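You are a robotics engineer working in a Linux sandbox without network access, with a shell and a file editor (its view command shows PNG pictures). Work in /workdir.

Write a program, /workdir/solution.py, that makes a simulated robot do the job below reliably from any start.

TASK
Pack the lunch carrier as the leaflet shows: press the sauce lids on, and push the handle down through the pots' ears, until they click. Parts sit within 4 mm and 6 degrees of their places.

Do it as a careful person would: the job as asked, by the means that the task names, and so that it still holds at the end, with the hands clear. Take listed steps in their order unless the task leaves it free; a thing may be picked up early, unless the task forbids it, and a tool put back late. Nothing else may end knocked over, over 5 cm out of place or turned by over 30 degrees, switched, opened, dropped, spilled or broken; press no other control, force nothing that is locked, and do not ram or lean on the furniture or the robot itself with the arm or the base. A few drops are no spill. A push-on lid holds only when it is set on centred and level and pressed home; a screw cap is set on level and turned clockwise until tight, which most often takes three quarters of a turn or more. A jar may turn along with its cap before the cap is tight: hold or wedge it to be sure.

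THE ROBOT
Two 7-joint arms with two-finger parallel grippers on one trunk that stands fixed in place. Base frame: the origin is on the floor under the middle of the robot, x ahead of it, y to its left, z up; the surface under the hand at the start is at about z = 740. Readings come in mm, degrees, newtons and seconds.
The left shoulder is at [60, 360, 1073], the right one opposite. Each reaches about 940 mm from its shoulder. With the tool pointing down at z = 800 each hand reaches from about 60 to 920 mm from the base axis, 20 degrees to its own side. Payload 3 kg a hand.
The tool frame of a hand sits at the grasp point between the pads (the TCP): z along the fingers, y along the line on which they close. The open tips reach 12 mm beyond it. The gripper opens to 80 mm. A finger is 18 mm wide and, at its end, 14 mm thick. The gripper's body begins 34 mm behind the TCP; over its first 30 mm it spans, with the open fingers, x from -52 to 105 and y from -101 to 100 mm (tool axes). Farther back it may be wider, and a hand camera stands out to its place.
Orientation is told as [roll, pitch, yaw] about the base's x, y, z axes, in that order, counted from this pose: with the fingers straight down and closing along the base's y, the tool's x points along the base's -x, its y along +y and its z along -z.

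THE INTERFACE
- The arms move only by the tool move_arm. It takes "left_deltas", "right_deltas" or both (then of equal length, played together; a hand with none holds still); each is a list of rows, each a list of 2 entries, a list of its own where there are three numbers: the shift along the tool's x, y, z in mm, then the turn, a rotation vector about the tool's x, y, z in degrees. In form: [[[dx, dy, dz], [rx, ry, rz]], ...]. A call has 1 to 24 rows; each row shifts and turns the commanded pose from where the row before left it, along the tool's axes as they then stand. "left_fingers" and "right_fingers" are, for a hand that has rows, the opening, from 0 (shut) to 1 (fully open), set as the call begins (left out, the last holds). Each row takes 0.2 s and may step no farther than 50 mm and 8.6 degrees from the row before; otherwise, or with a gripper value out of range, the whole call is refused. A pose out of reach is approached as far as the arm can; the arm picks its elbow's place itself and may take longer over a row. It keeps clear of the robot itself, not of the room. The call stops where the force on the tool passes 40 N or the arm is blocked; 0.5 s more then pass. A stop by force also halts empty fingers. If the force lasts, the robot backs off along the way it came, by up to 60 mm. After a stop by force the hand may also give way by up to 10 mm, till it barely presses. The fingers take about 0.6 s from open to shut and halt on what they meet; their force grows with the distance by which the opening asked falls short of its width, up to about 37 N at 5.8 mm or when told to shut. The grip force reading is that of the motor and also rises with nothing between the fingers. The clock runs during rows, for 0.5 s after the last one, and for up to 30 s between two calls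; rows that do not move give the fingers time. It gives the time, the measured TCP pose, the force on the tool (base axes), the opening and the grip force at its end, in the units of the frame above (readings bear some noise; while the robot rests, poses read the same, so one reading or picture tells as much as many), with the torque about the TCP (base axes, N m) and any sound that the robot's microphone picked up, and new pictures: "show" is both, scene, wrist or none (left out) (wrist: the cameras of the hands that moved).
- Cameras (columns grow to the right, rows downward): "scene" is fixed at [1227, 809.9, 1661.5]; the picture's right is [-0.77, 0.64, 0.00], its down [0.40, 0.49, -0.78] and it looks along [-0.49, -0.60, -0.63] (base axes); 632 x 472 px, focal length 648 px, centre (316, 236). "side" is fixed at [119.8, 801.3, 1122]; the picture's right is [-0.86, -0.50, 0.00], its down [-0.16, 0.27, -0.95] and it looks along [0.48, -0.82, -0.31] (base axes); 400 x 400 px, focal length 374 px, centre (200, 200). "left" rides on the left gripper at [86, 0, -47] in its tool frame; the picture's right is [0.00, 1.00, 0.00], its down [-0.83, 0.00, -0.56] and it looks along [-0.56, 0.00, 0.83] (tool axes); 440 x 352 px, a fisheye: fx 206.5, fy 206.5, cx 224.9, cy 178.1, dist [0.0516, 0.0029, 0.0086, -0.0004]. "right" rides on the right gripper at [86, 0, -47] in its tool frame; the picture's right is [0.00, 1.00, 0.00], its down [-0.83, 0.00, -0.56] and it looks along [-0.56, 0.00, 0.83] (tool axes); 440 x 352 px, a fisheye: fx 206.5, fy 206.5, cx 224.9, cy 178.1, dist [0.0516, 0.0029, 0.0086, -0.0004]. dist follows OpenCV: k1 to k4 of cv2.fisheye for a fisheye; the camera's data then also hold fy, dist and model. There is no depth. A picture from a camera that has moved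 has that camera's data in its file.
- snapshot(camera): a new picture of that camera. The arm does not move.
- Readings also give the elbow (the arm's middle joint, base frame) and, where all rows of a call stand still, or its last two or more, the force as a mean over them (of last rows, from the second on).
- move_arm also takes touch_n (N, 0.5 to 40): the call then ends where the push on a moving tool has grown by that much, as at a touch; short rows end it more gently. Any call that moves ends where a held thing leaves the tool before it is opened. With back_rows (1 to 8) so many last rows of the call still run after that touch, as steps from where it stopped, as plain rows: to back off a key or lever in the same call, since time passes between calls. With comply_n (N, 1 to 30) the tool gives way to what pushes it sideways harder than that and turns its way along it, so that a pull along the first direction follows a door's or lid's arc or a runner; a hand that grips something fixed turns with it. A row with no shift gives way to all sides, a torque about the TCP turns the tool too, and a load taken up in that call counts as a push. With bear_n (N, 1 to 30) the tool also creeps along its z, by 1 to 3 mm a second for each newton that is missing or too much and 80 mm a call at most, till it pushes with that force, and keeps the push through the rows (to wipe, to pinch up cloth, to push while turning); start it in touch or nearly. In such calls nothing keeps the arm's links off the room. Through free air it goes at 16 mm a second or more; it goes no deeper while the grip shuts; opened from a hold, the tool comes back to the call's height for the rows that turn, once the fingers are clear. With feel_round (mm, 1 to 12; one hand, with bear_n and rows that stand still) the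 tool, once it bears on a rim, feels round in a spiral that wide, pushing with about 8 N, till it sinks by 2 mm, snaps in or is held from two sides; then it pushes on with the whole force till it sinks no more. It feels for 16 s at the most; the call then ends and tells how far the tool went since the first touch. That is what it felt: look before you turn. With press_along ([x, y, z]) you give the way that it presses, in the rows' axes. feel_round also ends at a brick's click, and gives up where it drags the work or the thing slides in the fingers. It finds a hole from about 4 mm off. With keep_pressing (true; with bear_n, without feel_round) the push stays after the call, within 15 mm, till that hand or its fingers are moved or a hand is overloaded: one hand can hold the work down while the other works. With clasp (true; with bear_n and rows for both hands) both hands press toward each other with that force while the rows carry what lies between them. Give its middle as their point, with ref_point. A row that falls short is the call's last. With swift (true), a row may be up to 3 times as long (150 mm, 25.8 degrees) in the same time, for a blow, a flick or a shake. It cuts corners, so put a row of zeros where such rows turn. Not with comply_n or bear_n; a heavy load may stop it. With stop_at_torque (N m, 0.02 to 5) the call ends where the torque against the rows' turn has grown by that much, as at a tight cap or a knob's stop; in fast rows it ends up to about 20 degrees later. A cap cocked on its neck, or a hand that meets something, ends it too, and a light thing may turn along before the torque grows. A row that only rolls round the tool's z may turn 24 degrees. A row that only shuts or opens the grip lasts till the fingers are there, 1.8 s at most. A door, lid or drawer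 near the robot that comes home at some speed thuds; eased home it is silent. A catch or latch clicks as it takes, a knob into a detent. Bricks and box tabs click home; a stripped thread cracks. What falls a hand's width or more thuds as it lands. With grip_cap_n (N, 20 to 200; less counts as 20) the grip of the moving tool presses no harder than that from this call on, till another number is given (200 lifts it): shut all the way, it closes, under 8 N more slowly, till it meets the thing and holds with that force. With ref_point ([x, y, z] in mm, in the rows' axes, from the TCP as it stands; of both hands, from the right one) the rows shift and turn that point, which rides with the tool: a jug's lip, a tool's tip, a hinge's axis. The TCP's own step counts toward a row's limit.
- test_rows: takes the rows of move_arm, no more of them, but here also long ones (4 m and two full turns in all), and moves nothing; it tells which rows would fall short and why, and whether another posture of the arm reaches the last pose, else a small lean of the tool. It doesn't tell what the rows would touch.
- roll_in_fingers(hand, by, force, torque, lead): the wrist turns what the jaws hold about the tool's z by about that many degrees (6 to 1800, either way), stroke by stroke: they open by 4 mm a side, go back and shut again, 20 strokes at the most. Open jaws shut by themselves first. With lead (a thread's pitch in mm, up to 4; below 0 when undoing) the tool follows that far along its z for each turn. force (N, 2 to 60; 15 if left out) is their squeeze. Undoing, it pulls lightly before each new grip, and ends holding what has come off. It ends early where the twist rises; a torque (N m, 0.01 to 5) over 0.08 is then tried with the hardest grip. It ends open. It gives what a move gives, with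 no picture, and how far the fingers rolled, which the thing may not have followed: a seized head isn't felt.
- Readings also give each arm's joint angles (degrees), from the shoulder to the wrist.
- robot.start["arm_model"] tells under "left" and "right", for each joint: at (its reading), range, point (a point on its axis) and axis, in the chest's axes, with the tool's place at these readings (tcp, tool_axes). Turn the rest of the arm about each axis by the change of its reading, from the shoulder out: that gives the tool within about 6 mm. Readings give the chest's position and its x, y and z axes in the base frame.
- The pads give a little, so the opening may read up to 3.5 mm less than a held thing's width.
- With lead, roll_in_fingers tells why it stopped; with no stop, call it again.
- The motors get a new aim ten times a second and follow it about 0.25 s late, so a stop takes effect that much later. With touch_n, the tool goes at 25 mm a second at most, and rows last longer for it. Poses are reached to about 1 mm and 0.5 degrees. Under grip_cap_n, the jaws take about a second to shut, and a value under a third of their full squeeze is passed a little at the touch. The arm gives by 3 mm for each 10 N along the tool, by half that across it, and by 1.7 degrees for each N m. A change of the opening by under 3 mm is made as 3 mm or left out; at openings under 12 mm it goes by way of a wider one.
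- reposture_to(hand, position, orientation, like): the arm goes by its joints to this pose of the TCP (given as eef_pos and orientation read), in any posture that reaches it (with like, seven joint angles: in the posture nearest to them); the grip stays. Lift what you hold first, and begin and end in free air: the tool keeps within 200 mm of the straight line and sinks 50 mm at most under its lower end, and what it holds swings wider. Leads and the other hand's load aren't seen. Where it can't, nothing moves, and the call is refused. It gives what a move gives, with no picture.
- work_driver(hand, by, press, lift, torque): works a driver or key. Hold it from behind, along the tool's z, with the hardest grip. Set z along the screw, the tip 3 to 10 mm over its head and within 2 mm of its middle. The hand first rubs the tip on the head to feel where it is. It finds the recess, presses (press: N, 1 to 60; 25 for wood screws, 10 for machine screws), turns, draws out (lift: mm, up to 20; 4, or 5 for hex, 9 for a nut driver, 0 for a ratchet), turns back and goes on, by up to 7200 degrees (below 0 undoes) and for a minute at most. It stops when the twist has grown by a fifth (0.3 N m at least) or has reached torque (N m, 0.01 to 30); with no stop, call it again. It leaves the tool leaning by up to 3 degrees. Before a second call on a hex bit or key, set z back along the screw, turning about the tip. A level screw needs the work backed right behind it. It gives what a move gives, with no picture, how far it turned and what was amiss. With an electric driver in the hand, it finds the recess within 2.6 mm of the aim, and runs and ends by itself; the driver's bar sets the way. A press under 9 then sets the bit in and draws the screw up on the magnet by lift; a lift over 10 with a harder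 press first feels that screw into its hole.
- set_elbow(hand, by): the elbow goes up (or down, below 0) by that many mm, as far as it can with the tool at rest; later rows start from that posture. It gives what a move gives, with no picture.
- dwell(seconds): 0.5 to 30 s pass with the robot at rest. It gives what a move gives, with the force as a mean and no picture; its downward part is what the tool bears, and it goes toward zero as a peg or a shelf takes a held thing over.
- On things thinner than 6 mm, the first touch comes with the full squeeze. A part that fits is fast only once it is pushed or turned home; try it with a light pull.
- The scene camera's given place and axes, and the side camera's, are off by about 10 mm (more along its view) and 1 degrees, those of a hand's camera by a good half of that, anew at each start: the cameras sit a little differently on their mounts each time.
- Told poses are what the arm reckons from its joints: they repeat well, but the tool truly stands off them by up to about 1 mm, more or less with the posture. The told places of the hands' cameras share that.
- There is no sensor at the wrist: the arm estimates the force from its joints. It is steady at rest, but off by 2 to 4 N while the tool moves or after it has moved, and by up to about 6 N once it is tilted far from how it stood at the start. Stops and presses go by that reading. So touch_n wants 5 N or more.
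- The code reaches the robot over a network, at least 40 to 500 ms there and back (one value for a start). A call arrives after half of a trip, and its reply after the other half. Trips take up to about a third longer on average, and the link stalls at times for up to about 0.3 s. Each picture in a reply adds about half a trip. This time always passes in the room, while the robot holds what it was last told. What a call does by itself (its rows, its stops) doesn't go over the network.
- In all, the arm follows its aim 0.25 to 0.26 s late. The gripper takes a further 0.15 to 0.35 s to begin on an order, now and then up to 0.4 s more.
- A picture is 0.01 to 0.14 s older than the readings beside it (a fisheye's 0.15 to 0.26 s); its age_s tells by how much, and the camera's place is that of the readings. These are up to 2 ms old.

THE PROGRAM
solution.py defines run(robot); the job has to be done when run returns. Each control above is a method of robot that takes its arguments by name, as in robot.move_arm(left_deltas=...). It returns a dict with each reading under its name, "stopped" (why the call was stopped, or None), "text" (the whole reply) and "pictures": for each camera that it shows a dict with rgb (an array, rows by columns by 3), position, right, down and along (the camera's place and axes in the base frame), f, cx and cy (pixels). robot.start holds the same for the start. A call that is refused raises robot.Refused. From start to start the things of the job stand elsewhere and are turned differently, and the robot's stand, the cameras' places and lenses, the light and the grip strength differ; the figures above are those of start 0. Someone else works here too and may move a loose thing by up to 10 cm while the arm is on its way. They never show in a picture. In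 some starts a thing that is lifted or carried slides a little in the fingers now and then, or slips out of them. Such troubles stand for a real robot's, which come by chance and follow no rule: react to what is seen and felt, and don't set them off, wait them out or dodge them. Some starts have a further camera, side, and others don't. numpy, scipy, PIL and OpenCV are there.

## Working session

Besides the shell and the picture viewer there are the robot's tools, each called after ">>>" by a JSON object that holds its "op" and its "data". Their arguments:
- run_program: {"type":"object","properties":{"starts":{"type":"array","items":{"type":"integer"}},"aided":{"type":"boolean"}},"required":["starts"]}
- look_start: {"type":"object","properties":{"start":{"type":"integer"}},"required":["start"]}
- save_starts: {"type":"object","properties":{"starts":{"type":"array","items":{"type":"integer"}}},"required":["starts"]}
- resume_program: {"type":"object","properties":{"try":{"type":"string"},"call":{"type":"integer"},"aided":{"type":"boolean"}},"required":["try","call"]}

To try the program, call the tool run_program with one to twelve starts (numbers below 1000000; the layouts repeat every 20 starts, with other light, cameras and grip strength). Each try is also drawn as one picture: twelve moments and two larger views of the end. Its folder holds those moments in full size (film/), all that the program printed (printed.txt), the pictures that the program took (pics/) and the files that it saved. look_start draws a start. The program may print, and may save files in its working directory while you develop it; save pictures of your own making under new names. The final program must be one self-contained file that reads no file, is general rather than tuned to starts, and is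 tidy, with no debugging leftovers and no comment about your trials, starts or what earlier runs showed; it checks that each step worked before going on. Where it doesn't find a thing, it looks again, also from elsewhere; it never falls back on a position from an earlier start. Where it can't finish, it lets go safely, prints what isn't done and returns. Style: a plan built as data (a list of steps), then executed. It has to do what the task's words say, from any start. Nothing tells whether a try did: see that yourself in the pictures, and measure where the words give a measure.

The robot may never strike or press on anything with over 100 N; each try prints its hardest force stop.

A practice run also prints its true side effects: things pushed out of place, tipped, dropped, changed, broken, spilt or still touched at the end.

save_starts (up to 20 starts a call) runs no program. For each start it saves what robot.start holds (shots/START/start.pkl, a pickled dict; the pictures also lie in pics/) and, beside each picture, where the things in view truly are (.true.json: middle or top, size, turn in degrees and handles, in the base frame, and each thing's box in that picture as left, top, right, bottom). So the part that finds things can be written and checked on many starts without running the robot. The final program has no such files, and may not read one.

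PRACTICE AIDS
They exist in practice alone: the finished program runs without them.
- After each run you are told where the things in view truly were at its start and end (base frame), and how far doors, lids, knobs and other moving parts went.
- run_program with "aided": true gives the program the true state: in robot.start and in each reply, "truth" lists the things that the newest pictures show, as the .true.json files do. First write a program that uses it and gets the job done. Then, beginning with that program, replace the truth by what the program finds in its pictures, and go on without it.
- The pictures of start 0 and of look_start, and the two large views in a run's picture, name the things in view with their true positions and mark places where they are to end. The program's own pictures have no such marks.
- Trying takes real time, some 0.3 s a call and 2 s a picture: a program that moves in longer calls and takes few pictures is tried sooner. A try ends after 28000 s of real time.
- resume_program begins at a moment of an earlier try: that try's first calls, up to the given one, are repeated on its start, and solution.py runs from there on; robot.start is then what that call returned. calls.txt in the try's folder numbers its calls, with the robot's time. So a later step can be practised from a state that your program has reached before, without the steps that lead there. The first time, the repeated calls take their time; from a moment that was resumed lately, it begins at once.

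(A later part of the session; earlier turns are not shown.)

>>> {"op": "run_program", "data": {"starts": [601,603,605,606,607,608,611,612,613,617,618,619], "aided": true}}

```text
start 601: the program ran to its end; ended at 907 s after 420 calls; force stops 0; side effects: none; picture: runs/026_start601/film.png
truly, at the start (base frame, mm): blue carrier pot middle [640.0, -100.0, 773.0], turned -90.0 degrees; yellow carrier pot middle [683.0, 75.0, 773.0], turned -90.0 degrees; green carrier pot middle [469.0, 10.0, 773.0], turned 89.0 degrees; red carrier lid middle [751.0, 260.0, 763.0], turned 180.0 degrees; boiled potato middle [816.0, -444.0, 756.0], turned -4.0 degrees; corn cob slice middle [779.0, -367.0, 753.0], turned -13.0 degrees; boiled potato middle [718.0, -294.0, 764.0], turned -40.0 degrees; corn cob slice middle [550.0, -280.0, 761.0], turned 88.0 degrees; boiled potato middle [647.0, -225.0, 764.0], turned 10.0 degrees; corn cob slice middle [499.0, -195.0, 761.0], turned 28.0 degrees; boiled potato middle [646.0, -293.0, 764.0], turned 60.0 degrees; corn cob slice middle [491.0, -324.0, 761.0], turned 170.0 degrees; chilli sauce cup middle [526.0, 342.0, 759.0], turned -164.0 degrees; chilli sauce cup middle [560.0, 210.0, 762.0], turned -90.0 degrees; sauce cup lid middle [447.0, 331.0, 749.0], turned -49.0 degrees; sauce cup lid middle [629.0, 331.0, 752.0], turned 11.0 degrees
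truly, at the end (base frame, mm): blue carrier pot middle [641.0, -100.0, 773.0], turned -90.0 degrees; yellow carrier pot middle [642.0, -101.0, 818.0], turned -90.0 degrees; green carrier pot middle [642.0, -102.0, 863.0], turned 90.0 degrees; red carrier lid middle [643.0, -100.0, 898.0], turned 162.0 degrees; boiled potato middle [613.0, -73.0, 769.0], turned 131.0 degrees; corn cob slice middle [668.0, -128.0, 811.0], turned 47.0 degrees; boiled potato middle [613.0, -127.0, 769.0], turned -130.0 degrees; corn cob slice middle [669.0, -74.0, 811.0], turned 89.0 degrees; boiled potato middle [669.0, -72.0, 769.0], turned 15.0 degrees; corn cob slice middle [615.0, -74.0, 811.0], turned 119.0 degrees; boiled potato middle [668.0, -126.0, 769.0], turned 75.0 degrees; corn cob slice middle [616.0, -128.0, 811.0], turned 140.0 degrees; chilli sauce cup middle [643.0, -71.0, 857.0], turned 165.0 degrees; chilli sauce cup middle [643.0, -131.0, 857.0], turned -135.0 degrees; sauce cup lid middle [643.0, -71.0, 870.0], turned -95.0 degrees; sauce cup lid middle [643.0, -131.0, 870.0], turned 12.0 degrees
a potato into each quarter of the blue pot: the fingers missed the potato
the red lid onto the green pot: the left hand did not arrive: the held thing left the tool (staged)
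The lunch carrier is packed.

start 603: the program ran to its end; ended at 921 s after 457 calls; force stops 0; side effects: none; picture: runs/026_start603/film.png
truly, at the start (base frame, mm): blue carrier pot middle [640.0, -100.0, 773.0], turned -90.0 degrees; yellow carrier pot middle [683.0, 75.0, 773.0], turned -90.0 degrees; green carrier pot middle [470.0, -44.0, 773.0], turned -69.0 degrees; red carrier lid middle [748.0, 314.0, 763.0], turned 178.0 degrees; boiled potato middle [718.0, -226.0, 764.0], turned -90.0 degrees; corn cob slice middle [560.0, -225.0, 761.0], turned -90.0 degrees; boiled potato middle [718.0, -294.0, 764.0], turned -40.0 degrees; corn cob slice middle [649.0, -302.0, 761.0], turned -10.0 degrees; boiled potato middle [647.0, -225.0, 764.0], turned 10.0 degrees; corn cob slice middle [488.0, -225.0, 761.0], turned -90.0 degrees; boiled potato middle [805.0, -379.0, 756.0], turned 154.0 degrees; corn cob slice middle [555.0, -312.0, 761.0], turned -28.0 degrees; chilli sauce cup middle [458.0, 343.0, 758.0], turned 43.0 degrees; chilli sauce cup middle [556.0, 272.0, 762.0], turned -28.0 degrees; sauce cup lid middle [521.0, 103.0, 752.0], turned 145.0 degrees; sauce cup lid middle [485.0, 210.0, 752.0], turned -90.0 degrees
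truly, at the end (base frame, mm): blue carrier pot middle [640.0, -100.0, 773.0], turned -90.0 degrees; yellow carrier pot middle [641.0, -100.0, 818.0], turned -89.0 degrees; green carrier pot middle [642.0, -100.0, 863.0], turned -90.0 degrees; red carrier lid middle [642.0, -102.0, 898.0], turned 133.0 degrees; boiled potato middle [614.0, -127.0, 769.0], turned 180.0 degrees; corn cob slice middle [614.0, -75.0, 811.0], turned 16.0 degrees; boiled potato middle [667.0, -127.0, 769.0], turned 83.0 degrees; corn cob slice middle [667.0, -128.0, 811.0], turned 20.0 degrees; boiled potato middle [668.0, -73.0, 769.0], turned -34.0 degrees; corn cob slice middle [667.0, -72.0, 811.0], turned -104.0 degrees; boiled potato middle [612.0, -74.0, 769.0], turned -72.0 degrees; corn cob slice middle [615.0, -127.0, 811.0], turned -72.0 degrees; chilli sauce cup middle [642.0, -70.0, 857.0], turned 44.0 degrees; chilli sauce cup middle [642.0, -130.0, 857.0], turned -73.0 degrees; sauce cup lid middle [642.0, -130.0, 870.0], turned 144.0 degrees; sauce cup lid middle [642.0, -70.0, 870.0], turned -105.0 degrees
a potato into each quarter of the blue pot: the fingers missed the potato
a lid pressed onto each sauce cup: the right hand did not arrive: the held thing left the tool (staged)
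the red lid onto the green pot: the left hand did not arrive: the held thing left the tool (staged)
the handle pushed through the ears: the right hand did not arrive: the held thing left the tool (staged)
The lunch carrier is packed.

start 605: the program ran to its end; ended at 1031 s after 547 calls; force stops 0; side effects: none; picture: runs/026_start605/film.png
truly, at the start (base frame, mm): blue carrier pot middle [640.0, -150.0, 773.0], turned -90.0 degrees; yellow carrier pot middle [683.0, 25.0, 773.0], turned -90.0 degrees; green carrier pot middle [522.0, 25.0, 773.0], turned -90.0 degrees; red carrier lid middle [709.0, 261.0, 763.0], turned 79.0 degrees; boiled potato middle [822.0, -418.0, 756.0], turned 61.0 degrees; corn cob slice middle [560.0, -275.0, 761.0], turned -90.0 degrees; boiled potato middle [718.0, -343.0, 764.0], turned -40.0 degrees; corn cob slice middle [497.0, -334.0, 761.0], turned 28.0 degrees; boiled potato middle [647.0, -275.0, 764.0], turned 10.0 degrees; corn cob slice middle [494.0, -248.0, 761.0], turned 14.0 degrees; boiled potato middle [565.0, -331.0, 764.0], turned 88.0 degrees; corn cob slice middle [467.0, -444.0, 761.0], turned -114.0 degrees; chilli sauce cup middle [553.0, 299.0, 754.0], turned 54.0 degrees; chilli sauce cup middle [560.0, 160.0, 762.0], turned -90.0 degrees; sauce cup lid middle [472.0, 260.0, 752.0], turned 18.0 degrees; sauce cup lid middle [485.0, 160.0, 752.0], turned -90.0 degrees
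truly, at the end (base frame, mm): blue carrier pot middle [652.0, -147.0, 773.0], turned -102.0 degrees; yellow carrier pot middle [654.0, -148.0, 818.0], turned -103.0 degrees; green carrier pot middle [655.0, -148.0, 863.0], turned -103.0 degrees; red carrier lid middle [657.0, -148.0, 898.0], turned 35.0 degrees; boiled potato middle [673.0, -178.0, 769.0], turned 94.0 degrees; corn cob slice middle [687.0, -127.0, 811.0], turned -103.0 degrees; boiled potato middle [619.0, -169.0, 769.0], turned -142.0 degrees; corn cob slice middle [624.0, -169.0, 811.0], turned -14.0 degrees; boiled potato middle [684.0, -126.0, 769.0], turned -47.0 degrees; corn cob slice middle [635.0, -117.0, 811.0], turned 106.0 degrees; boiled potato middle [631.0, -114.0, 769.0], turned 92.0 degrees; corn cob slice middle [674.0, -181.0, 811.0], turned -37.0 degrees; chilli sauce cup middle [649.0, -178.0, 857.0], turned 41.0 degrees; chilli sauce cup middle [663.0, -120.0, 857.0], turned -59.0 degrees; sauce cup lid middle [649.0, -178.0, 870.0], turned 129.0 degrees; sauce cup lid middle [663.0, -120.0, 870.0], turned -104.0 degrees
a potato into each quarter of the blue pot: the right hand did not arrive: the held thing left the tool (staged)
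a lid pressed onto each sauce cup: the right hand did not arrive: the held thing left the tool (staged)
the handle pushed through the ears: the handle does not go down to its place
The lunch carrier is packed.

start 606: the program ran to its end; ended at 439 s after 226 calls; force stops 0; side effects: none; picture: runs/026_start606/film.png
truly, at the start (base frame, mm): blue carrier pot middle [640.0, -150.0, 773.0], turned -90.0 degrees; yellow carrier pot middle [683.0, 25.0, 773.0], turned -90.0 degrees; green carrier pot middle [522.0, 25.0, 773.0], turned -90.0 degrees; red carrier lid middle [745.0, 205.0, 763.0], turned -107.0 degrees; boiled potato middle [718.0, -276.0, 764.0], turned -90.0 degrees; corn cob slice middle [560.0, -275.0, 761.0], turned -90.0 degrees; boiled potato middle [627.0, -363.0, 764.0], turned 32.0 degrees; corn cob slice middle [705.0, -368.0, 761.0], turned -173.0 degrees; boiled potato middle [647.0, -275.0, 764.0], turned 10.0 degrees; corn cob slice middle [546.0, -369.0, 761.0], turned -136.0 degrees; boiled potato middle [459.0, -426.0, 764.0], turned -172.0 degrees; corn cob slice middle [509.0, -298.0, 761.0], turned 87.0 degrees; chilli sauce cup middle [560.0, 235.0, 762.0], turned -90.0 degrees; chilli sauce cup middle [618.0, 159.0, 762.0], turned 61.0 degrees; sauce cup lid middle [485.0, 235.0, 752.0], turned -90.0 degrees; sauce cup lid middle [485.0, 160.0, 752.0], turned -90.0 degrees
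truly, at the end (base frame, mm): blue carrier pot middle [640.0, -150.0, 773.0], turned -90.0 degrees; yellow carrier pot middle [683.0, 25.0, 773.0], turned -90.0 degrees; green carrier pot middle [522.0, 25.0, 773.0], turned -90.0 degrees; red carrier lid middle [745.0, 205.0, 763.0], turned -107.0 degrees; boiled potato middle [613.0, -177.0, 769.0], turned 180.0 degrees; corn cob slice middle [560.0, -275.0, 761.0], turned -90.0 degrees; boiled potato middle [612.0, -122.0, 769.0], turned 106.0 degrees; corn cob slice middle [705.0, -368.0, 761.0], turned -173.0 degrees; boiled potato middle [667.0, -122.0, 769.0], turned -6.0 degrees; corn cob slice middle [546.0, -369.0, 761.0], turned -136.0 degrees; boiled potato middle [519.0, -301.0, 790.0], turned -129.0 degrees; corn cob slice middle [509.0, -298.0, 761.0], turned 87.0 degrees; chilli sauce cup middle [560.0, 235.0, 762.0], turned -90.0 degrees; chilli sauce cup middle [618.0, 159.0, 762.0], turned 61.0 degrees; sauce cup lid middle [485.0, 235.0, 752.0], turned -90.0 degrees; sauce cup lid middle [485.0, 160.0, 752.0], turned -90.0 degrees
a potato into each quarter of the blue pot: the right hand did not arrive: the held thing left the tool (staged)
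a potato into each quarter of the blue pot: no loose potato is known
Not done: a potato into each quarter of the blue pot; the yellow pot onto the blue one; a corn slice into each quarter of the yellow pot; the green pot onto the yellow one; a sauce cup into each ring of the green pot; a lid pressed onto each sauce cup; the red lid onto the green pot; the handle pushed through the ears. Reason: a potato is missing.

start 607: the program ran to its end; ended at 973 s after 415 calls; force stops 1, the hardest at 40 N; side effects: none; picture: runs/026_start607/film.png
truly, at the start (base frame, mm): blue carrier pot middle [640.0, -50.0, 773.0], turned -90.0 degrees; yellow carrier pot middle [683.0, 125.0, 773.0], turned -90.0 degrees; green carrier pot middle [474.0, 105.0, 773.0], turned -100.0 degrees; red carrier lid middle [694.0, 331.0, 763.0], turned -160.0 degrees; boiled potato middle [746.0, -219.0, 764.0], turned 153.0 degrees; corn cob slice middle [560.0, -175.0, 761.0], turned -90.0 degrees; boiled potato middle [776.0, -390.0, 757.0], turned -25.0 degrees; corn cob slice middle [560.0, -243.0, 761.0], turned -90.0 degrees; boiled potato middle [647.0, -175.0, 764.0], turned 10.0 degrees; corn cob slice middle [462.0, -144.0, 761.0], turned -42.0 degrees; boiled potato middle [646.0, -242.0, 764.0], turned 60.0 degrees; corn cob slice middle [460.0, -306.0, 761.0], turned -98.0 degrees; chilli sauce cup middle [476.0, 399.0, 754.0], turned 2.0 degrees; chilli sauce cup middle [568.0, 293.0, 762.0], turned -19.0 degrees; sauce cup lid middle [485.0, 335.0, 752.0], turned -90.0 degrees; sauce cup lid middle [485.0, 260.0, 752.0], turned -90.0 degrees
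truly, at the end (base frame, mm): blue carrier pot middle [640.0, -50.0, 773.0], turned -90.0 degrees; yellow carrier pot middle [756.0, -32.0, 793.0], turned -45.0 degrees; green carrier pot middle [474.0, 105.0, 773.0], turned -100.0 degrees; red carrier lid middle [694.0, 331.0, 763.0], turned -160.0 degrees; boiled potato middle [666.0, -76.0, 771.0], turned -163.0 degrees; corn cob slice middle [560.0, -175.0, 761.0], turned -90.0 degrees; boiled potato middle [613.0, -77.0, 769.0], turned 20.0 degrees; corn cob slice middle [560.0, -243.0, 761.0], turned -90.0 degrees; boiled potato middle [668.0, -22.0, 769.0], turned -36.0 degrees; corn cob slice middle [462.0, -144.0, 761.0], turned -42.0 degrees; boiled potato middle [611.0, -22.0, 769.0], turned 150.0 degrees; corn cob slice middle [460.0, -306.0, 761.0], turned -98.0 degrees; chilli sauce cup middle [476.0, 399.0, 754.0], turned 2.0 degrees; chilli sauce cup middle [568.0, 293.0, 762.0], turned -19.0 degrees; sauce cup lid middle [485.0, 335.0, 752.0], turned -90.0 degrees; sauce cup lid middle [485.0, 260.0, 752.0], turned -90.0 degrees
a potato into each quarter of the blue pot: the right hand did not arrive: stopped in row 6 (right hand): the held thing left the tool; the commanded pose is now the measured one
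a potato into each quarter of the blue pot: the right hand did not arrive: the held thing left the tool (staged)
a potato into each quarter of the blue pot: the potato sits 6 mm and 0 degrees off its place
a potato into each quarter of the blue pot: the potato sits 7 mm and 0 degrees off its place
a potato into each quarter of the blue pot: the right hand did not arrive: stopped in row 1 (right hand): the force on the tool passed its limit at 40 N (the readings are from after the stop); the commanded pose is now the measured one
the yellow pot onto the blue one: the left hand did not arrive: the held thing left the tool (staged)
the yellow pot onto the blue one: the right hand did not arrive: stopped in row 7 (right hand): the held thing left the tool; the commanded pose is now the measured one
Not done: the yellow pot onto the blue one; a corn slice into each quarter of the yellow pot; the green pot onto the yellow one; a sauce cup into each ring of the green pot; a lid pressed onto each sauce cup; the red lid onto the green pot; the handle pushed through the ears. Reason: a yellow pot is missing.

start 608: the program ran to its end; ended at 771 s after 350 calls; force stops 3, the hardest at 55 N; side effects: none; picture: runs/026_start608/film.png
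truly, at the start (base frame, mm): blue carrier pot middle [642.0, -269.0, 773.0], turned -90.0 degrees; yellow carrier pot middle [684.0, -93.0, 773.0], turned -90.0 degrees; green carrier pot middle [523.0, -95.0, 773.0], turned -90.0 degrees; red carrier lid middle [733.0, 157.0, 763.0], turned -47.0 degrees; boiled potato middle [785.0, -578.0, 756.0], turned 69.0 degrees; corn cob slice middle [563.0, -394.0, 761.0], turned -90.0 degrees; boiled potato middle [698.0, -479.0, 764.0], turned 116.0 degrees; corn cob slice middle [727.0, -392.0, 761.0], turned 64.0 degrees; boiled potato middle [531.0, -239.0, 764.0], turned 81.0 degrees; corn cob slice middle [491.0, -395.0, 761.0], turned -90.0 degrees; boiled potato middle [631.0, -465.0, 764.0], turned 39.0 degrees; corn cob slice middle [473.0, -504.0, 761.0], turned 179.0 degrees; chilli sauce cup middle [559.0, 116.0, 762.0], turned -90.0 degrees; chilli sauce cup middle [560.0, 41.0, 762.0], turned -90.0 degrees; sauce cup lid middle [477.0, 179.0, 749.0], turned 42.0 degrees; sauce cup lid middle [484.0, 86.0, 752.0], turned 132.0 degrees
truly, at the end (base frame, mm): blue carrier pot middle [522.0, -246.0, 773.0], turned -168.0 degrees; yellow carrier pot middle [513.0, -127.0, 798.0], turned 179.0 degrees; green carrier pot middle [512.0, -102.0, 837.0], turned 179.0 degrees; red carrier lid middle [733.0, 157.0, 763.0], turned -47.0 degrees; boiled potato middle [545.0, -211.0, 769.0], turned 112.0 degrees; corn cob slice middle [535.0, -96.0, 774.0], turned -96.0 degrees; boiled potato middle [492.0, -220.0, 769.0], turned -6.0 degrees; corn cob slice middle [486.0, -148.0, 800.0], turned -27.0 degrees; boiled potato middle [555.0, -261.0, 769.0], turned 18.0 degrees; corn cob slice middle [539.0,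 -148.0, 802.0], turned -168.0 degrees; boiled potato middle [502.0, -272.0, 769.0], turned -83.0 degrees; corn cob slice middle [494.0, -95.0, 772.0], turned 152.0 degrees; chilli sauce cup middle [559.0, 116.0, 762.0], turned -90.0 degrees; chilli sauce cup middle [560.0, 41.0, 762.0], turned -90.0 degrees; sauce cup lid middle [477.0, 179.0, 749.0], turned 42.0 degrees; sauce cup lid middle [484.0, 86.0, 752.0], turned 132.0 degrees
a potato into each quarter of the blue pot: the fingers missed the potato
the yellow pot onto the blue one: the right hand did not arrive: the held thing left the tool (staged)
a corn slice into each quarter of the yellow pot: the right hand did not arrive: the held thing left the tool (staged)
the green pot onto the yellow one: the right hand did not arrive: the held thing left the tool (staged)
the green pot onto the yellow one: the right hand did not arrive: stopped in row 18 (right hand): the force on the tool passed its limit at 55 N (the readings are from after the stop); the commanded pose is now the measured one
the green pot onto the yellow one: the right hand did not arrive: stopped in row 2 (right hand): the force on the tool passed its limit at 44 N (the readings are from after the stop); the commanded pose is now the measured one
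the green pot onto the yellow one: the right hand did not arrive: stopped in row 2 (right hand): the force on the tool passed its limit at 40 N (the readings are from after the stop); the commanded pose is now the measured one
the green pot onto the yellow one: the right hand did not arrive: out of reach
Not done: the green pot onto the yellow one; a sauce cup into each ring of the green pot; a lid pressed onto each sauce cup; the red lid onto the green pot; the handle pushed through the ears. Reason: a green pot is missing.

start 611: the program ran to its end; ended at 1524 s after 622 calls; force stops 0; side effects: none; picture: runs/026_start611/film.png
truly, at the start (base frame, mm): blue carrier pot middle [640.0, -200.0, 773.0], turned -90.0 degrees; yellow carrier pot middle [683.0, -25.0, 773.0], turned -90.0 degrees; green carrier pot middle [522.0, -25.0, 773.0], turned -90.0 degrees; red carrier lid middle [754.0, 202.0, 763.0], turned -117.0 degrees; boiled potato middle [818.0, -463.0, 756.0], turned -31.0 degrees; corn cob slice middle [576.0, -355.0, 761.0], turned -82.0 degrees; boiled potato middle [582.0, -419.0, 764.0], turned -62.0 degrees; corn cob slice middle [470.0, -511.0, 761.0], turned -129.0 degrees; boiled potato middle [647.0, -325.0, 764.0], turned 10.0 degrees; corn cob slice middle [488.0, -325.0, 761.0], turned -90.0 degrees; boiled potato middle [646.0, -393.0, 764.0], turned 60.0 degrees; corn cob slice middle [461.0, -433.0, 761.0], turned 103.0 degrees; chilli sauce cup middle [560.0, 185.0, 762.0], turned -90.0 degrees; chilli sauce cup middle [560.0, 110.0, 762.0], turned -90.0 degrees; sauce cup lid middle [485.0, 185.0, 752.0], turned -90.0 degrees; sauce cup lid middle [485.0, 110.0, 752.0], turned -90.0 degrees
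truly, at the end (base frame, mm): blue carrier pot middle [642.0, -199.0, 773.0], turned -90.0 degrees; yellow carrier pot middle [643.0, -198.0, 818.0], turned -90.0 degrees; green carrier pot middle [522.0, -25.0, 773.0], turned -90.0 degrees; red carrier lid middle [754.0, 202.0, 763.0], turned -117.0 degrees; boiled potato middle [671.0, -226.0, 769.0], turned -91.0 degrees; corn cob slice middle [617.0, -171.0, 811.0], turned -22.0 degrees; boiled potato middle [616.0, -172.0, 769.0], turned -1.0 degrees; corn cob slice middle [671.0, -171.0, 811.0], turned -129.0 degrees; boiled potato middle [616.0, -225.0, 769.0], turned 100.0 degrees; corn cob slice middle [572.0, -250.0, 761.0], turned -73.0 degrees; boiled potato middle [671.0, -172.0, 769.0], turned 13.0 degrees; corn cob slice middle [618.0, -225.0, 811.0], turned 149.0 degrees; chilli sauce cup middle [560.0, 185.0, 762.0], turned -90.0 degrees; chilli sauce cup middle [560.0, 110.0, 762.0], turned -90.0 degrees; sauce cup lid middle [485.0, 185.0, 752.0], turned -90.0 degrees; sauce cup lid middle [485.0, 110.0, 752.0], turned -90.0 degrees
a potato into each quarter of the blue pot: the right hand did not arrive: stopped in row 4 (right hand): the held thing left the tool; the commanded pose is now the measured one
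a potato into each quarter of the blue pot: the right hand did not arrive: the held thing left the tool (staged)
the yellow pot onto the blue one: the right hand did not arrive: the held thing left the tool (staged)
a corn slice into each quarter of the yellow pot: the right hand did not arrive: the held thing left the tool (staged)
a corn slice into each quarter of the yellow pot: no hand can get at a corn slice
a corn slice into each quarter of the yellow pot: the fingers met something on their way to the corn slice
a corn slice into each quarter of the yellow pot: the fingers met something on their way to the corn slice
a corn slice into each quarter of the yellow pot: the fingers met something on their way to the corn slice
a corn slice into each quarter of the yellow pot: the fingers met something on their way to the corn slice
a corn slice into each quarter of the yellow pot: the fingers met something on their way to the corn slice
a corn slice into each quarter of the yellow pot: the fingers met something on their way to the corn slice
a corn slice into each quarter of the yellow pot: the fingers met something on their way to the corn slice
Not done: a corn slice into each quarter of the yellow pot; the green pot onto the yellow one; a sauce cup into each ring of the green pot; a lid pressed onto each sauce cup; the red lid onto the green pot; the handle pushed through the ears. Reason: dev time limit.

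start 612: the program ran to its end; ended at 682 s after 326 calls; force stops 0; side effects: none; picture: runs/026_start612/film.png
truly, at the start (base frame, mm): blue carrier pot middle [640.0, -50.0, 773.0], turned -90.0 degrees; yellow carrier pot middle [683.0, 125.0, 773.0], turned -90.0 degrees; green carrier pot middle [522.0, 125.0, 773.0], turned -90.0 degrees; red carrier lid middle [751.0, 317.0, 763.0], turned 174.0 degrees; boiled potato middle [731.0, -172.0, 764.0], turned 95.0 degrees; corn cob slice middle [560.0, -175.0, 761.0], turned -90.0 degrees; boiled potato middle [756.0, -333.0, 764.0], turned -119.0 degrees; corn cob slice middle [560.0, -243.0, 761.0], turned -90.0 degrees; boiled potato middle [647.0, -175.0, 764.0], turned 10.0 degrees; corn cob slice middle [463.0, -201.0, 761.0], turned 37.0 degrees; boiled potato middle [688.0, -243.0, 764.0], turned -84.0 degrees; corn cob slice middle [465.0, -318.0, 761.0], turned 142.0 degrees; chilli sauce cup middle [569.0, 392.0, 759.0], turned -63.0 degrees; chilli sauce cup middle [604.0, 262.0, 762.0], turned 58.0 degrees; sauce cup lid middle [490.0, 350.0, 752.0], turned 152.0 degrees; sauce cup lid middle [436.0, 260.0, 751.0], turned -104.0 degrees
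truly, at the end (base frame, mm): blue carrier pot middle [640.0, -50.0, 773.0], turned -90.0 degrees; yellow carrier pot middle [640.0, -51.0, 818.0], turned -90.0 degrees; green carrier pot middle [689.0, 83.0, 791.0], turned -94.0 degrees; red carrier lid middle [751.0, 317.0, 763.0], turned 174.0 degrees; boiled potato middle [614.0, -77.0, 769.0], turned 5.0 degrees; corn cob slice middle [668.0, -78.0, 811.0], turned 140.0 degrees; boiled potato middle [666.0, -77.0, 769.0], turned -104.0 degrees; corn cob slice middle [666.0, -23.0, 811.0], turned -89.0 degrees; boiled potato middle [668.0, -22.0, 769.0], turned -35.0 degrees; corn cob slice middle [614.0, -78.0, 811.0], turned 0.0 degrees; boiled potato middle [613.0, -22.0, 769.0], turned -9.0 degrees; corn cob slice middle [615.0, -23.0, 811.0], turned -120.0 degrees; chilli sauce cup middle [569.0, 392.0, 759.0], turned -63.0 degrees; chilli sauce cup middle [604.0, 262.0, 762.0], turned 58.0 degrees; sauce cup lid middle [490.0, 350.0, 752.0], turned 152.0 degrees; sauce cup lid middle [436.0, 260.0, 751.0], turned -104.0 degrees
a corn slice into each quarter of the yellow pot: the corn slice can't be made out from near
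a corn slice into each quarter of the yellow pot: the right hand did not arrive: the held thing left the tool (staged)
the green pot onto the yellow one: the right hand did not arrive: the held thing left the tool (staged)
Not done: the green pot onto the yellow one; a sauce cup into each ring of the green pot; a lid pressed onto each sauce cup; the red lid onto the green pot; the handle pushed through the ears. Reason: a green pot is missing.

start 613: the program ran to its end; ended at 993 s after 523 calls; force stops 0; side effects: none; picture: runs/026_start613/film.png
truly, at the start (base frame, mm): blue carrier pot middle [640.0, -150.0, 773.0], turned -90.0 degrees; yellow carrier pot middle [683.0, 25.0, 773.0], turned -90.0 degrees; green carrier pot middle [522.0, 25.0, 773.0], turned -90.0 degrees; red carrier lid middle [773.0, 209.0, 762.0], turned -29.0 degrees; boiled potato middle [828.0, -447.0, 758.0], turned -169.0 degrees; corn cob slice middle [470.0, -429.0, 761.0], turned -4.0 degrees; boiled potato middle [736.0, -310.0, 764.0], turned -128.0 degrees; corn cob slice middle [558.0, -320.0, 761.0], turned -123.0 degrees; boiled potato middle [647.0, -275.0, 764.0], turned 10.0 degrees; corn cob slice middle [496.0, -245.0, 761.0], turned 53.0 degrees; boiled potato middle [646.0, -343.0, 764.0], turned 60.0 degrees; corn cob slice middle [474.0, -340.0, 761.0], turned -143.0 degrees; chilli sauce cup middle [564.0, 289.0, 759.0], turned -22.0 degrees; chilli sauce cup middle [560.0, 160.0, 762.0], turned -90.0 degrees; sauce cup lid middle [468.0, 277.0, 752.0], turned 80.0 degrees; sauce cup lid middle [478.0, 176.0, 752.0], turned 140.0 degrees
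truly, at the end (base frame, mm): blue carrier pot middle [641.0, -150.0, 773.0], turned -90.0 degrees; yellow carrier pot middle [641.0, -150.0, 818.0], turned -90.0 degrees; green carrier pot middle [640.0, -150.0, 863.0], turned -90.0 degrees; red carrier lid middle [641.0, -150.0, 898.0], turned -29.0 degrees; boiled potato middle [667.0, -176.0, 771.0], turned 115.0 degrees; corn cob slice middle [668.0, -177.0, 811.0], turned 101.0 degrees; boiled potato middle [613.0, -175.0, 769.0], turned 149.0 degrees; corn cob slice middle [666.0, -122.0, 811.0], turned -123.0 degrees; corn cob slice middle [614.0, -123.0, 811.0], turned 158.0 degrees; boiled potato middle [612.0, -122.0, 769.0], turned 150.0 degrees; corn cob slice middle [614.0, -176.0, 811.0], turned -158.0 degrees; chilli sauce cup middle [641.0, -179.0, 857.0], turned -128.0 degrees; chilli sauce cup middle [641.0, -119.0, 857.0], turned -45.0 degrees; sauce cup lid middle [641.0, -119.0, 870.0], turned 66.0 degrees; sauce cup lid middle [641.0, -179.0, 870.0], turned 124.0 degrees; carrier handle middle [641.0, -150.0, 862.0], turned -90.0 degrees
a potato into each quarter of the blue pot: the right hand did not arrive: stopped in row 4 (right hand): the held thing left the tool; the commanded pose is now the measured one
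a potato into each quarter of the blue pot: the right hand did not arrive: the held thing left the tool (staged)
a potato into each quarter of the blue pot: the right hand did not arrive: stopped in row 1 (right hand): the held thing left the tool; the commanded pose is now the measured one
the yellow pot onto the blue one: the right hand did not arrive: the held thing left the tool (staged)
the green pot onto the yellow one: the right hand did not arrive: the held thing left the tool (staged)
the green pot onto the yellow one: the right hand did not arrive: stopped in row 2 (right hand): the held thing left the tool; the commanded pose is now the measured one
The lunch carrier is packed.

start 617: the program ran to its end; ended at 1226 s after 542 calls; force stops 0; side effects: none; picture: runs/026_start617/film.png
truly, at the start (base frame, mm): blue carrier pot middle [587.0, -205.0, 773.0], turned -172.0 degrees; yellow carrier pot middle [684.0, -20.0, 773.0], turned -90.0 degrees; green carrier pot middle [490.0, -24.0, 773.0], turned -92.0 degrees; red carrier lid middle [739.0, 199.0, 763.0], turned 61.0 degrees; boiled potato middle [745.0, -312.0, 764.0], turned -22.0 degrees; corn cob slice middle [516.0, -395.0, 761.0], turned -146.0 degrees; boiled potato middle [741.0, -376.0, 764.0], turned -113.0 degrees; corn cob slice middle [477.0, -499.0, 761.0], turned 176.0 degrees; boiled potato middle [649.0, -321.0, 764.0], turned 10.0 degrees; corn cob slice middle [571.0, -327.0, 761.0], turned 130.0 degrees; boiled potato middle [623.0, -411.0, 764.0], turned -160.0 degrees; corn cob slice middle [777.0, -489.0, 757.0], turned -168.0 degrees; chilli sauce cup middle [551.0, 231.0, 762.0], turned -61.0 degrees; chilli sauce cup middle [560.0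, 114.0, 762.0], turned -90.0 degrees; sauce cup lid middle [461.0, 215.0, 752.0], turned 60.0 degrees; sauce cup lid middle [485.0, 113.0, 752.0], turned -90.0 degrees
truly, at the end (base frame, mm): blue carrier pot middle [587.0, -206.0, 773.0], turned -172.0 degrees; yellow carrier pot middle [586.0, -206.0, 818.0], turned -172.0 degrees; green carrier pot middle [587.0, -206.0, 863.0], turned -172.0 degrees; red carrier lid middle [588.0, -206.0, 898.0], turned 9.0 degrees; boiled potato middle [565.0, -237.0, 769.0], turned -89.0 degrees; corn cob slice middle [610.0, -175.0, 811.0], turned -116.0 degrees; boiled potato middle [557.0, -182.0, 769.0], turned -16.0 degrees; corn cob slice middle [555.0, -183.0, 811.0], turned -55.0 degrees; boiled potato middle [618.0, -227.0, 769.0], turned 122.0 degrees; corn cob slice middle [618.0, -230.0, 811.0], turned 18.0 degrees; boiled potato middle [611.0, -175.0, 769.0], turned 178.0 degrees; corn cob slice middle [564.0, -238.0, 811.0], turned 81.0 degrees; chilli sauce cup middle [557.0, -210.0, 857.0], turned 87.0 degrees; chilli sauce cup middle [617.0, -201.0, 857.0], turned -126.0 degrees; sauce cup lid middle [557.0, -210.0, 870.0], turned -36.0 degrees; sauce cup lid middle [617.0, -201.0, 870.0], turned -162.0 degrees
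a potato into each quarter of the blue pot: the right hand did not arrive: the held thing left the tool (staged)
a potato into each quarter of the blue pot: the right hand did not arrive: stopped in row 8 (right hand): the held thing left the tool; the commanded pose is now the measured one
a potato into each quarter of the blue pot: the right hand did not arrive: stopped in row 18 (right hand): the held thing left the tool; the commanded pose is now the measured one
a sauce cup into each ring of the green pot: the left hand did not arrive: the held thing left the tool (staged)
the handle pushed through the ears: the right hand did not arrive: stopped in row 5 (right hand): the held thing left the tool; the commanded pose is now the measured one
the handle pushed through the ears: the right hand did not arrive: the held thing left the tool (staged)
The lunch carrier is packed.

start 618: the program ran to its end; ended at 1034 s after 451 calls; force stops 0; side effects: none; picture: runs/026_start618/film.png
truly, at the start (base frame, mm): blue carrier pot middle [640.0, -50.0, 773.0], turned -90.0 degrees; yellow carrier pot middle [683.0, 125.0, 773.0], turned -90.0 degrees; green carrier pot middle [522.0, 125.0, 773.0], turned -90.0 degrees; red carrier lid middle [685.0, 394.0, 762.0], turned 75.0 degrees; boiled potato middle [827.0, -333.0, 757.0], turned 93.0 degrees; corn cob slice middle [560.0, -175.0, 761.0], turned -90.0 degrees; boiled potato middle [744.0, -156.0, 764.0], turned -109.0 degrees; corn cob slice middle [462.0, -340.0, 761.0], turned -180.0 degrees; boiled potato middle [647.0, -175.0, 764.0], turned 10.0 degrees; corn cob slice middle [488.0, -175.0, 761.0], turned -90.0 degrees; boiled potato middle [729.0, -260.0, 764.0], turned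 -34.0 degrees; corn cob slice middle [527.0, -264.0, 761.0], turned 55.0 degrees; chilli sauce cup middle [585.0, 262.0, 762.0], turned -54.0 degrees; chilli sauce cup middle [485.0, 390.0, 759.0], turned 23.0 degrees; sauce cup lid middle [676.0, 253.0, 752.0], turned 34.0 degrees; sauce cup lid middle [471.0, 262.0, 752.0], turned 3.0 degrees
truly, at the end (base frame, mm): blue carrier pot middle [640.0, -50.0, 773.0], turned -90.0 degrees; yellow carrier pot middle [641.0, -50.0, 818.0], turned -90.0 degrees; green carrier pot middle [641.0, -48.0, 863.0], turned -90.0 degrees; red carrier lid middle [642.0, -49.0, 898.0], turned 36.0 degrees; boiled potato middle [668.0, -78.0, 770.0], turned 138.0 degrees; corn cob slice middle [614.0, -76.0, 811.0], turned -90.0 degrees; boiled potato middle [613.0, -76.0, 769.0], turned 160.0 degrees; corn cob slice middle [613.0, -22.0, 811.0], turned -74.0 degrees; boiled potato middle [614.0, -22.0, 769.0], turned 55.0 degrees; corn cob slice middle [667.0, -22.0, 811.0], turned -90.0 degrees; boiled potato middle [667.0, -22.0, 769.0], turned -4.0 degrees; corn cob slice middle [667.0, -77.0, 811.0], turned 99.0 degrees; chilli sauce cup middle [643.0, -18.0, 857.0], turned -55.0 degrees; chilli sauce cup middle [642.0, -78.0, 857.0], turned -96.0 degrees; sauce cup lid middle [642.0, -78.0, 870.0], turned 4.0 degrees; sauce cup lid middle [643.0, -18.0, 870.0], turned -27.0 degrees
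a potato into each quarter of the blue pot: the right hand did not arrive: the held thing left the tool (staged)
the yellow pot onto the blue one: the yellow pot can't be made out from near
the green pot onto the yellow one: the right hand did not arrive: the held thing left the tool (staged)
a lid pressed onto each sauce cup: the left hand did not arrive: the held thing left the tool (staged)
the red lid onto the green pot: the left hand did not arrive: the held thing left the tool (staged)
The lunch carrier is packed.

start 619: the program ran to its end; ended at 990 s after 543 calls; force stops 0; side effects: none; picture: runs/026_start619/film.png
truly, at the start (base frame, mm): blue carrier pot middle [640.0, -250.0, 773.0], turned -90.0 degrees; yellow carrier pot middle [683.0, -75.0, 773.0], turned -90.0 degrees; green carrier pot middle [522.0, -75.0, 773.0], turned -90.0 degrees; red carrier lid middle [696.0, 196.0, 762.0], turned 49.0 degrees; boiled potato middle [720.0, -472.0, 764.0], turned 163.0 degrees; corn cob slice middle [560.0, -375.0, 761.0], turned -90.0 degrees; boiled potato middle [851.0, -534.0, 756.0], turned 130.0 degrees; corn cob slice middle [560.0, -443.0, 761.0], turned -90.0 degrees; boiled potato middle [647.0, -375.0, 764.0], turned 10.0 degrees; corn cob slice middle [480.0, -390.0, 761.0], turned 34.0 degrees; boiled potato middle [715.0, -391.0, 764.0], turned -56.0 degrees; corn cob slice middle [620.0, -439.0, 761.0], turned 6.0 degrees; chilli sauce cup middle [557.0, 162.0, 762.0], turned -113.0 degrees; chilli sauce cup middle [682.0, 44.0, 762.0], turned 101.0 degrees; sauce cup lid middle [477.0, 147.0, 752.0], turned -134.0 degrees; sauce cup lid middle [430.0, 50.0, 750.0], turned -152.0 degrees
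truly, at the end (base frame, mm): blue carrier pot middle [640.0, -250.0, 773.0], turned -90.0 degrees; yellow carrier pot middle [641.0, -250.0, 818.0], turned -91.0 degrees; green carrier pot middle [642.0, -250.0, 863.0], turned -92.0 degrees; red carrier lid middle [642.0, -250.0, 898.0], turned -44.0 degrees; boiled potato middle [666.0, -277.0, 769.0], turned -166.0 degrees; corn cob slice middle [614.0, -224.0, 811.0], turned -15.0 degrees; boiled potato middle [613.0, -224.0, 769.0], turned -125.0 degrees; corn cob slice middle [614.0, -277.0, 811.0], turned -78.0 degrees; boiled potato middle [667.0, -223.0, 769.0], turned -35.0 degrees; corn cob slice middle [668.0, -222.0, 811.0], turned 49.0 degrees; boiled potato middle [615.0, -277.0, 769.0], turned -147.0 degrees; corn cob slice middle [667.0, -277.0, 811.0], turned 66.0 degrees; chilli sauce cup middle [642.0, -280.0, 857.0], turned 171.0 degrees; chilli sauce cup middle [645.0, -217.0, 857.0], turned 151.0 degrees; sauce cup lid middle [645.0, -217.0, 870.0], turned -129.0 degrees; sauce cup lid middle [642.0, -280.0, 870.0], turned 131.0 degrees
a potato into each quarter of the blue pot: the right hand did not arrive: the held thing left the tool (staged)
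a corn slice into each quarter of the yellow pot: the right hand did not arrive: the held thing left the tool (staged)
the red lid onto the green pot: the fingers missed the red lid
the red lid onto the green pot: the right hand did not arrive: the held thing left the tool (staged)
the handle pushed through the ears: the right hand did not arrive: the held thing left the tool (staged)
Not done: the handle pushed through the ears. Reason: a handle is missing.
```

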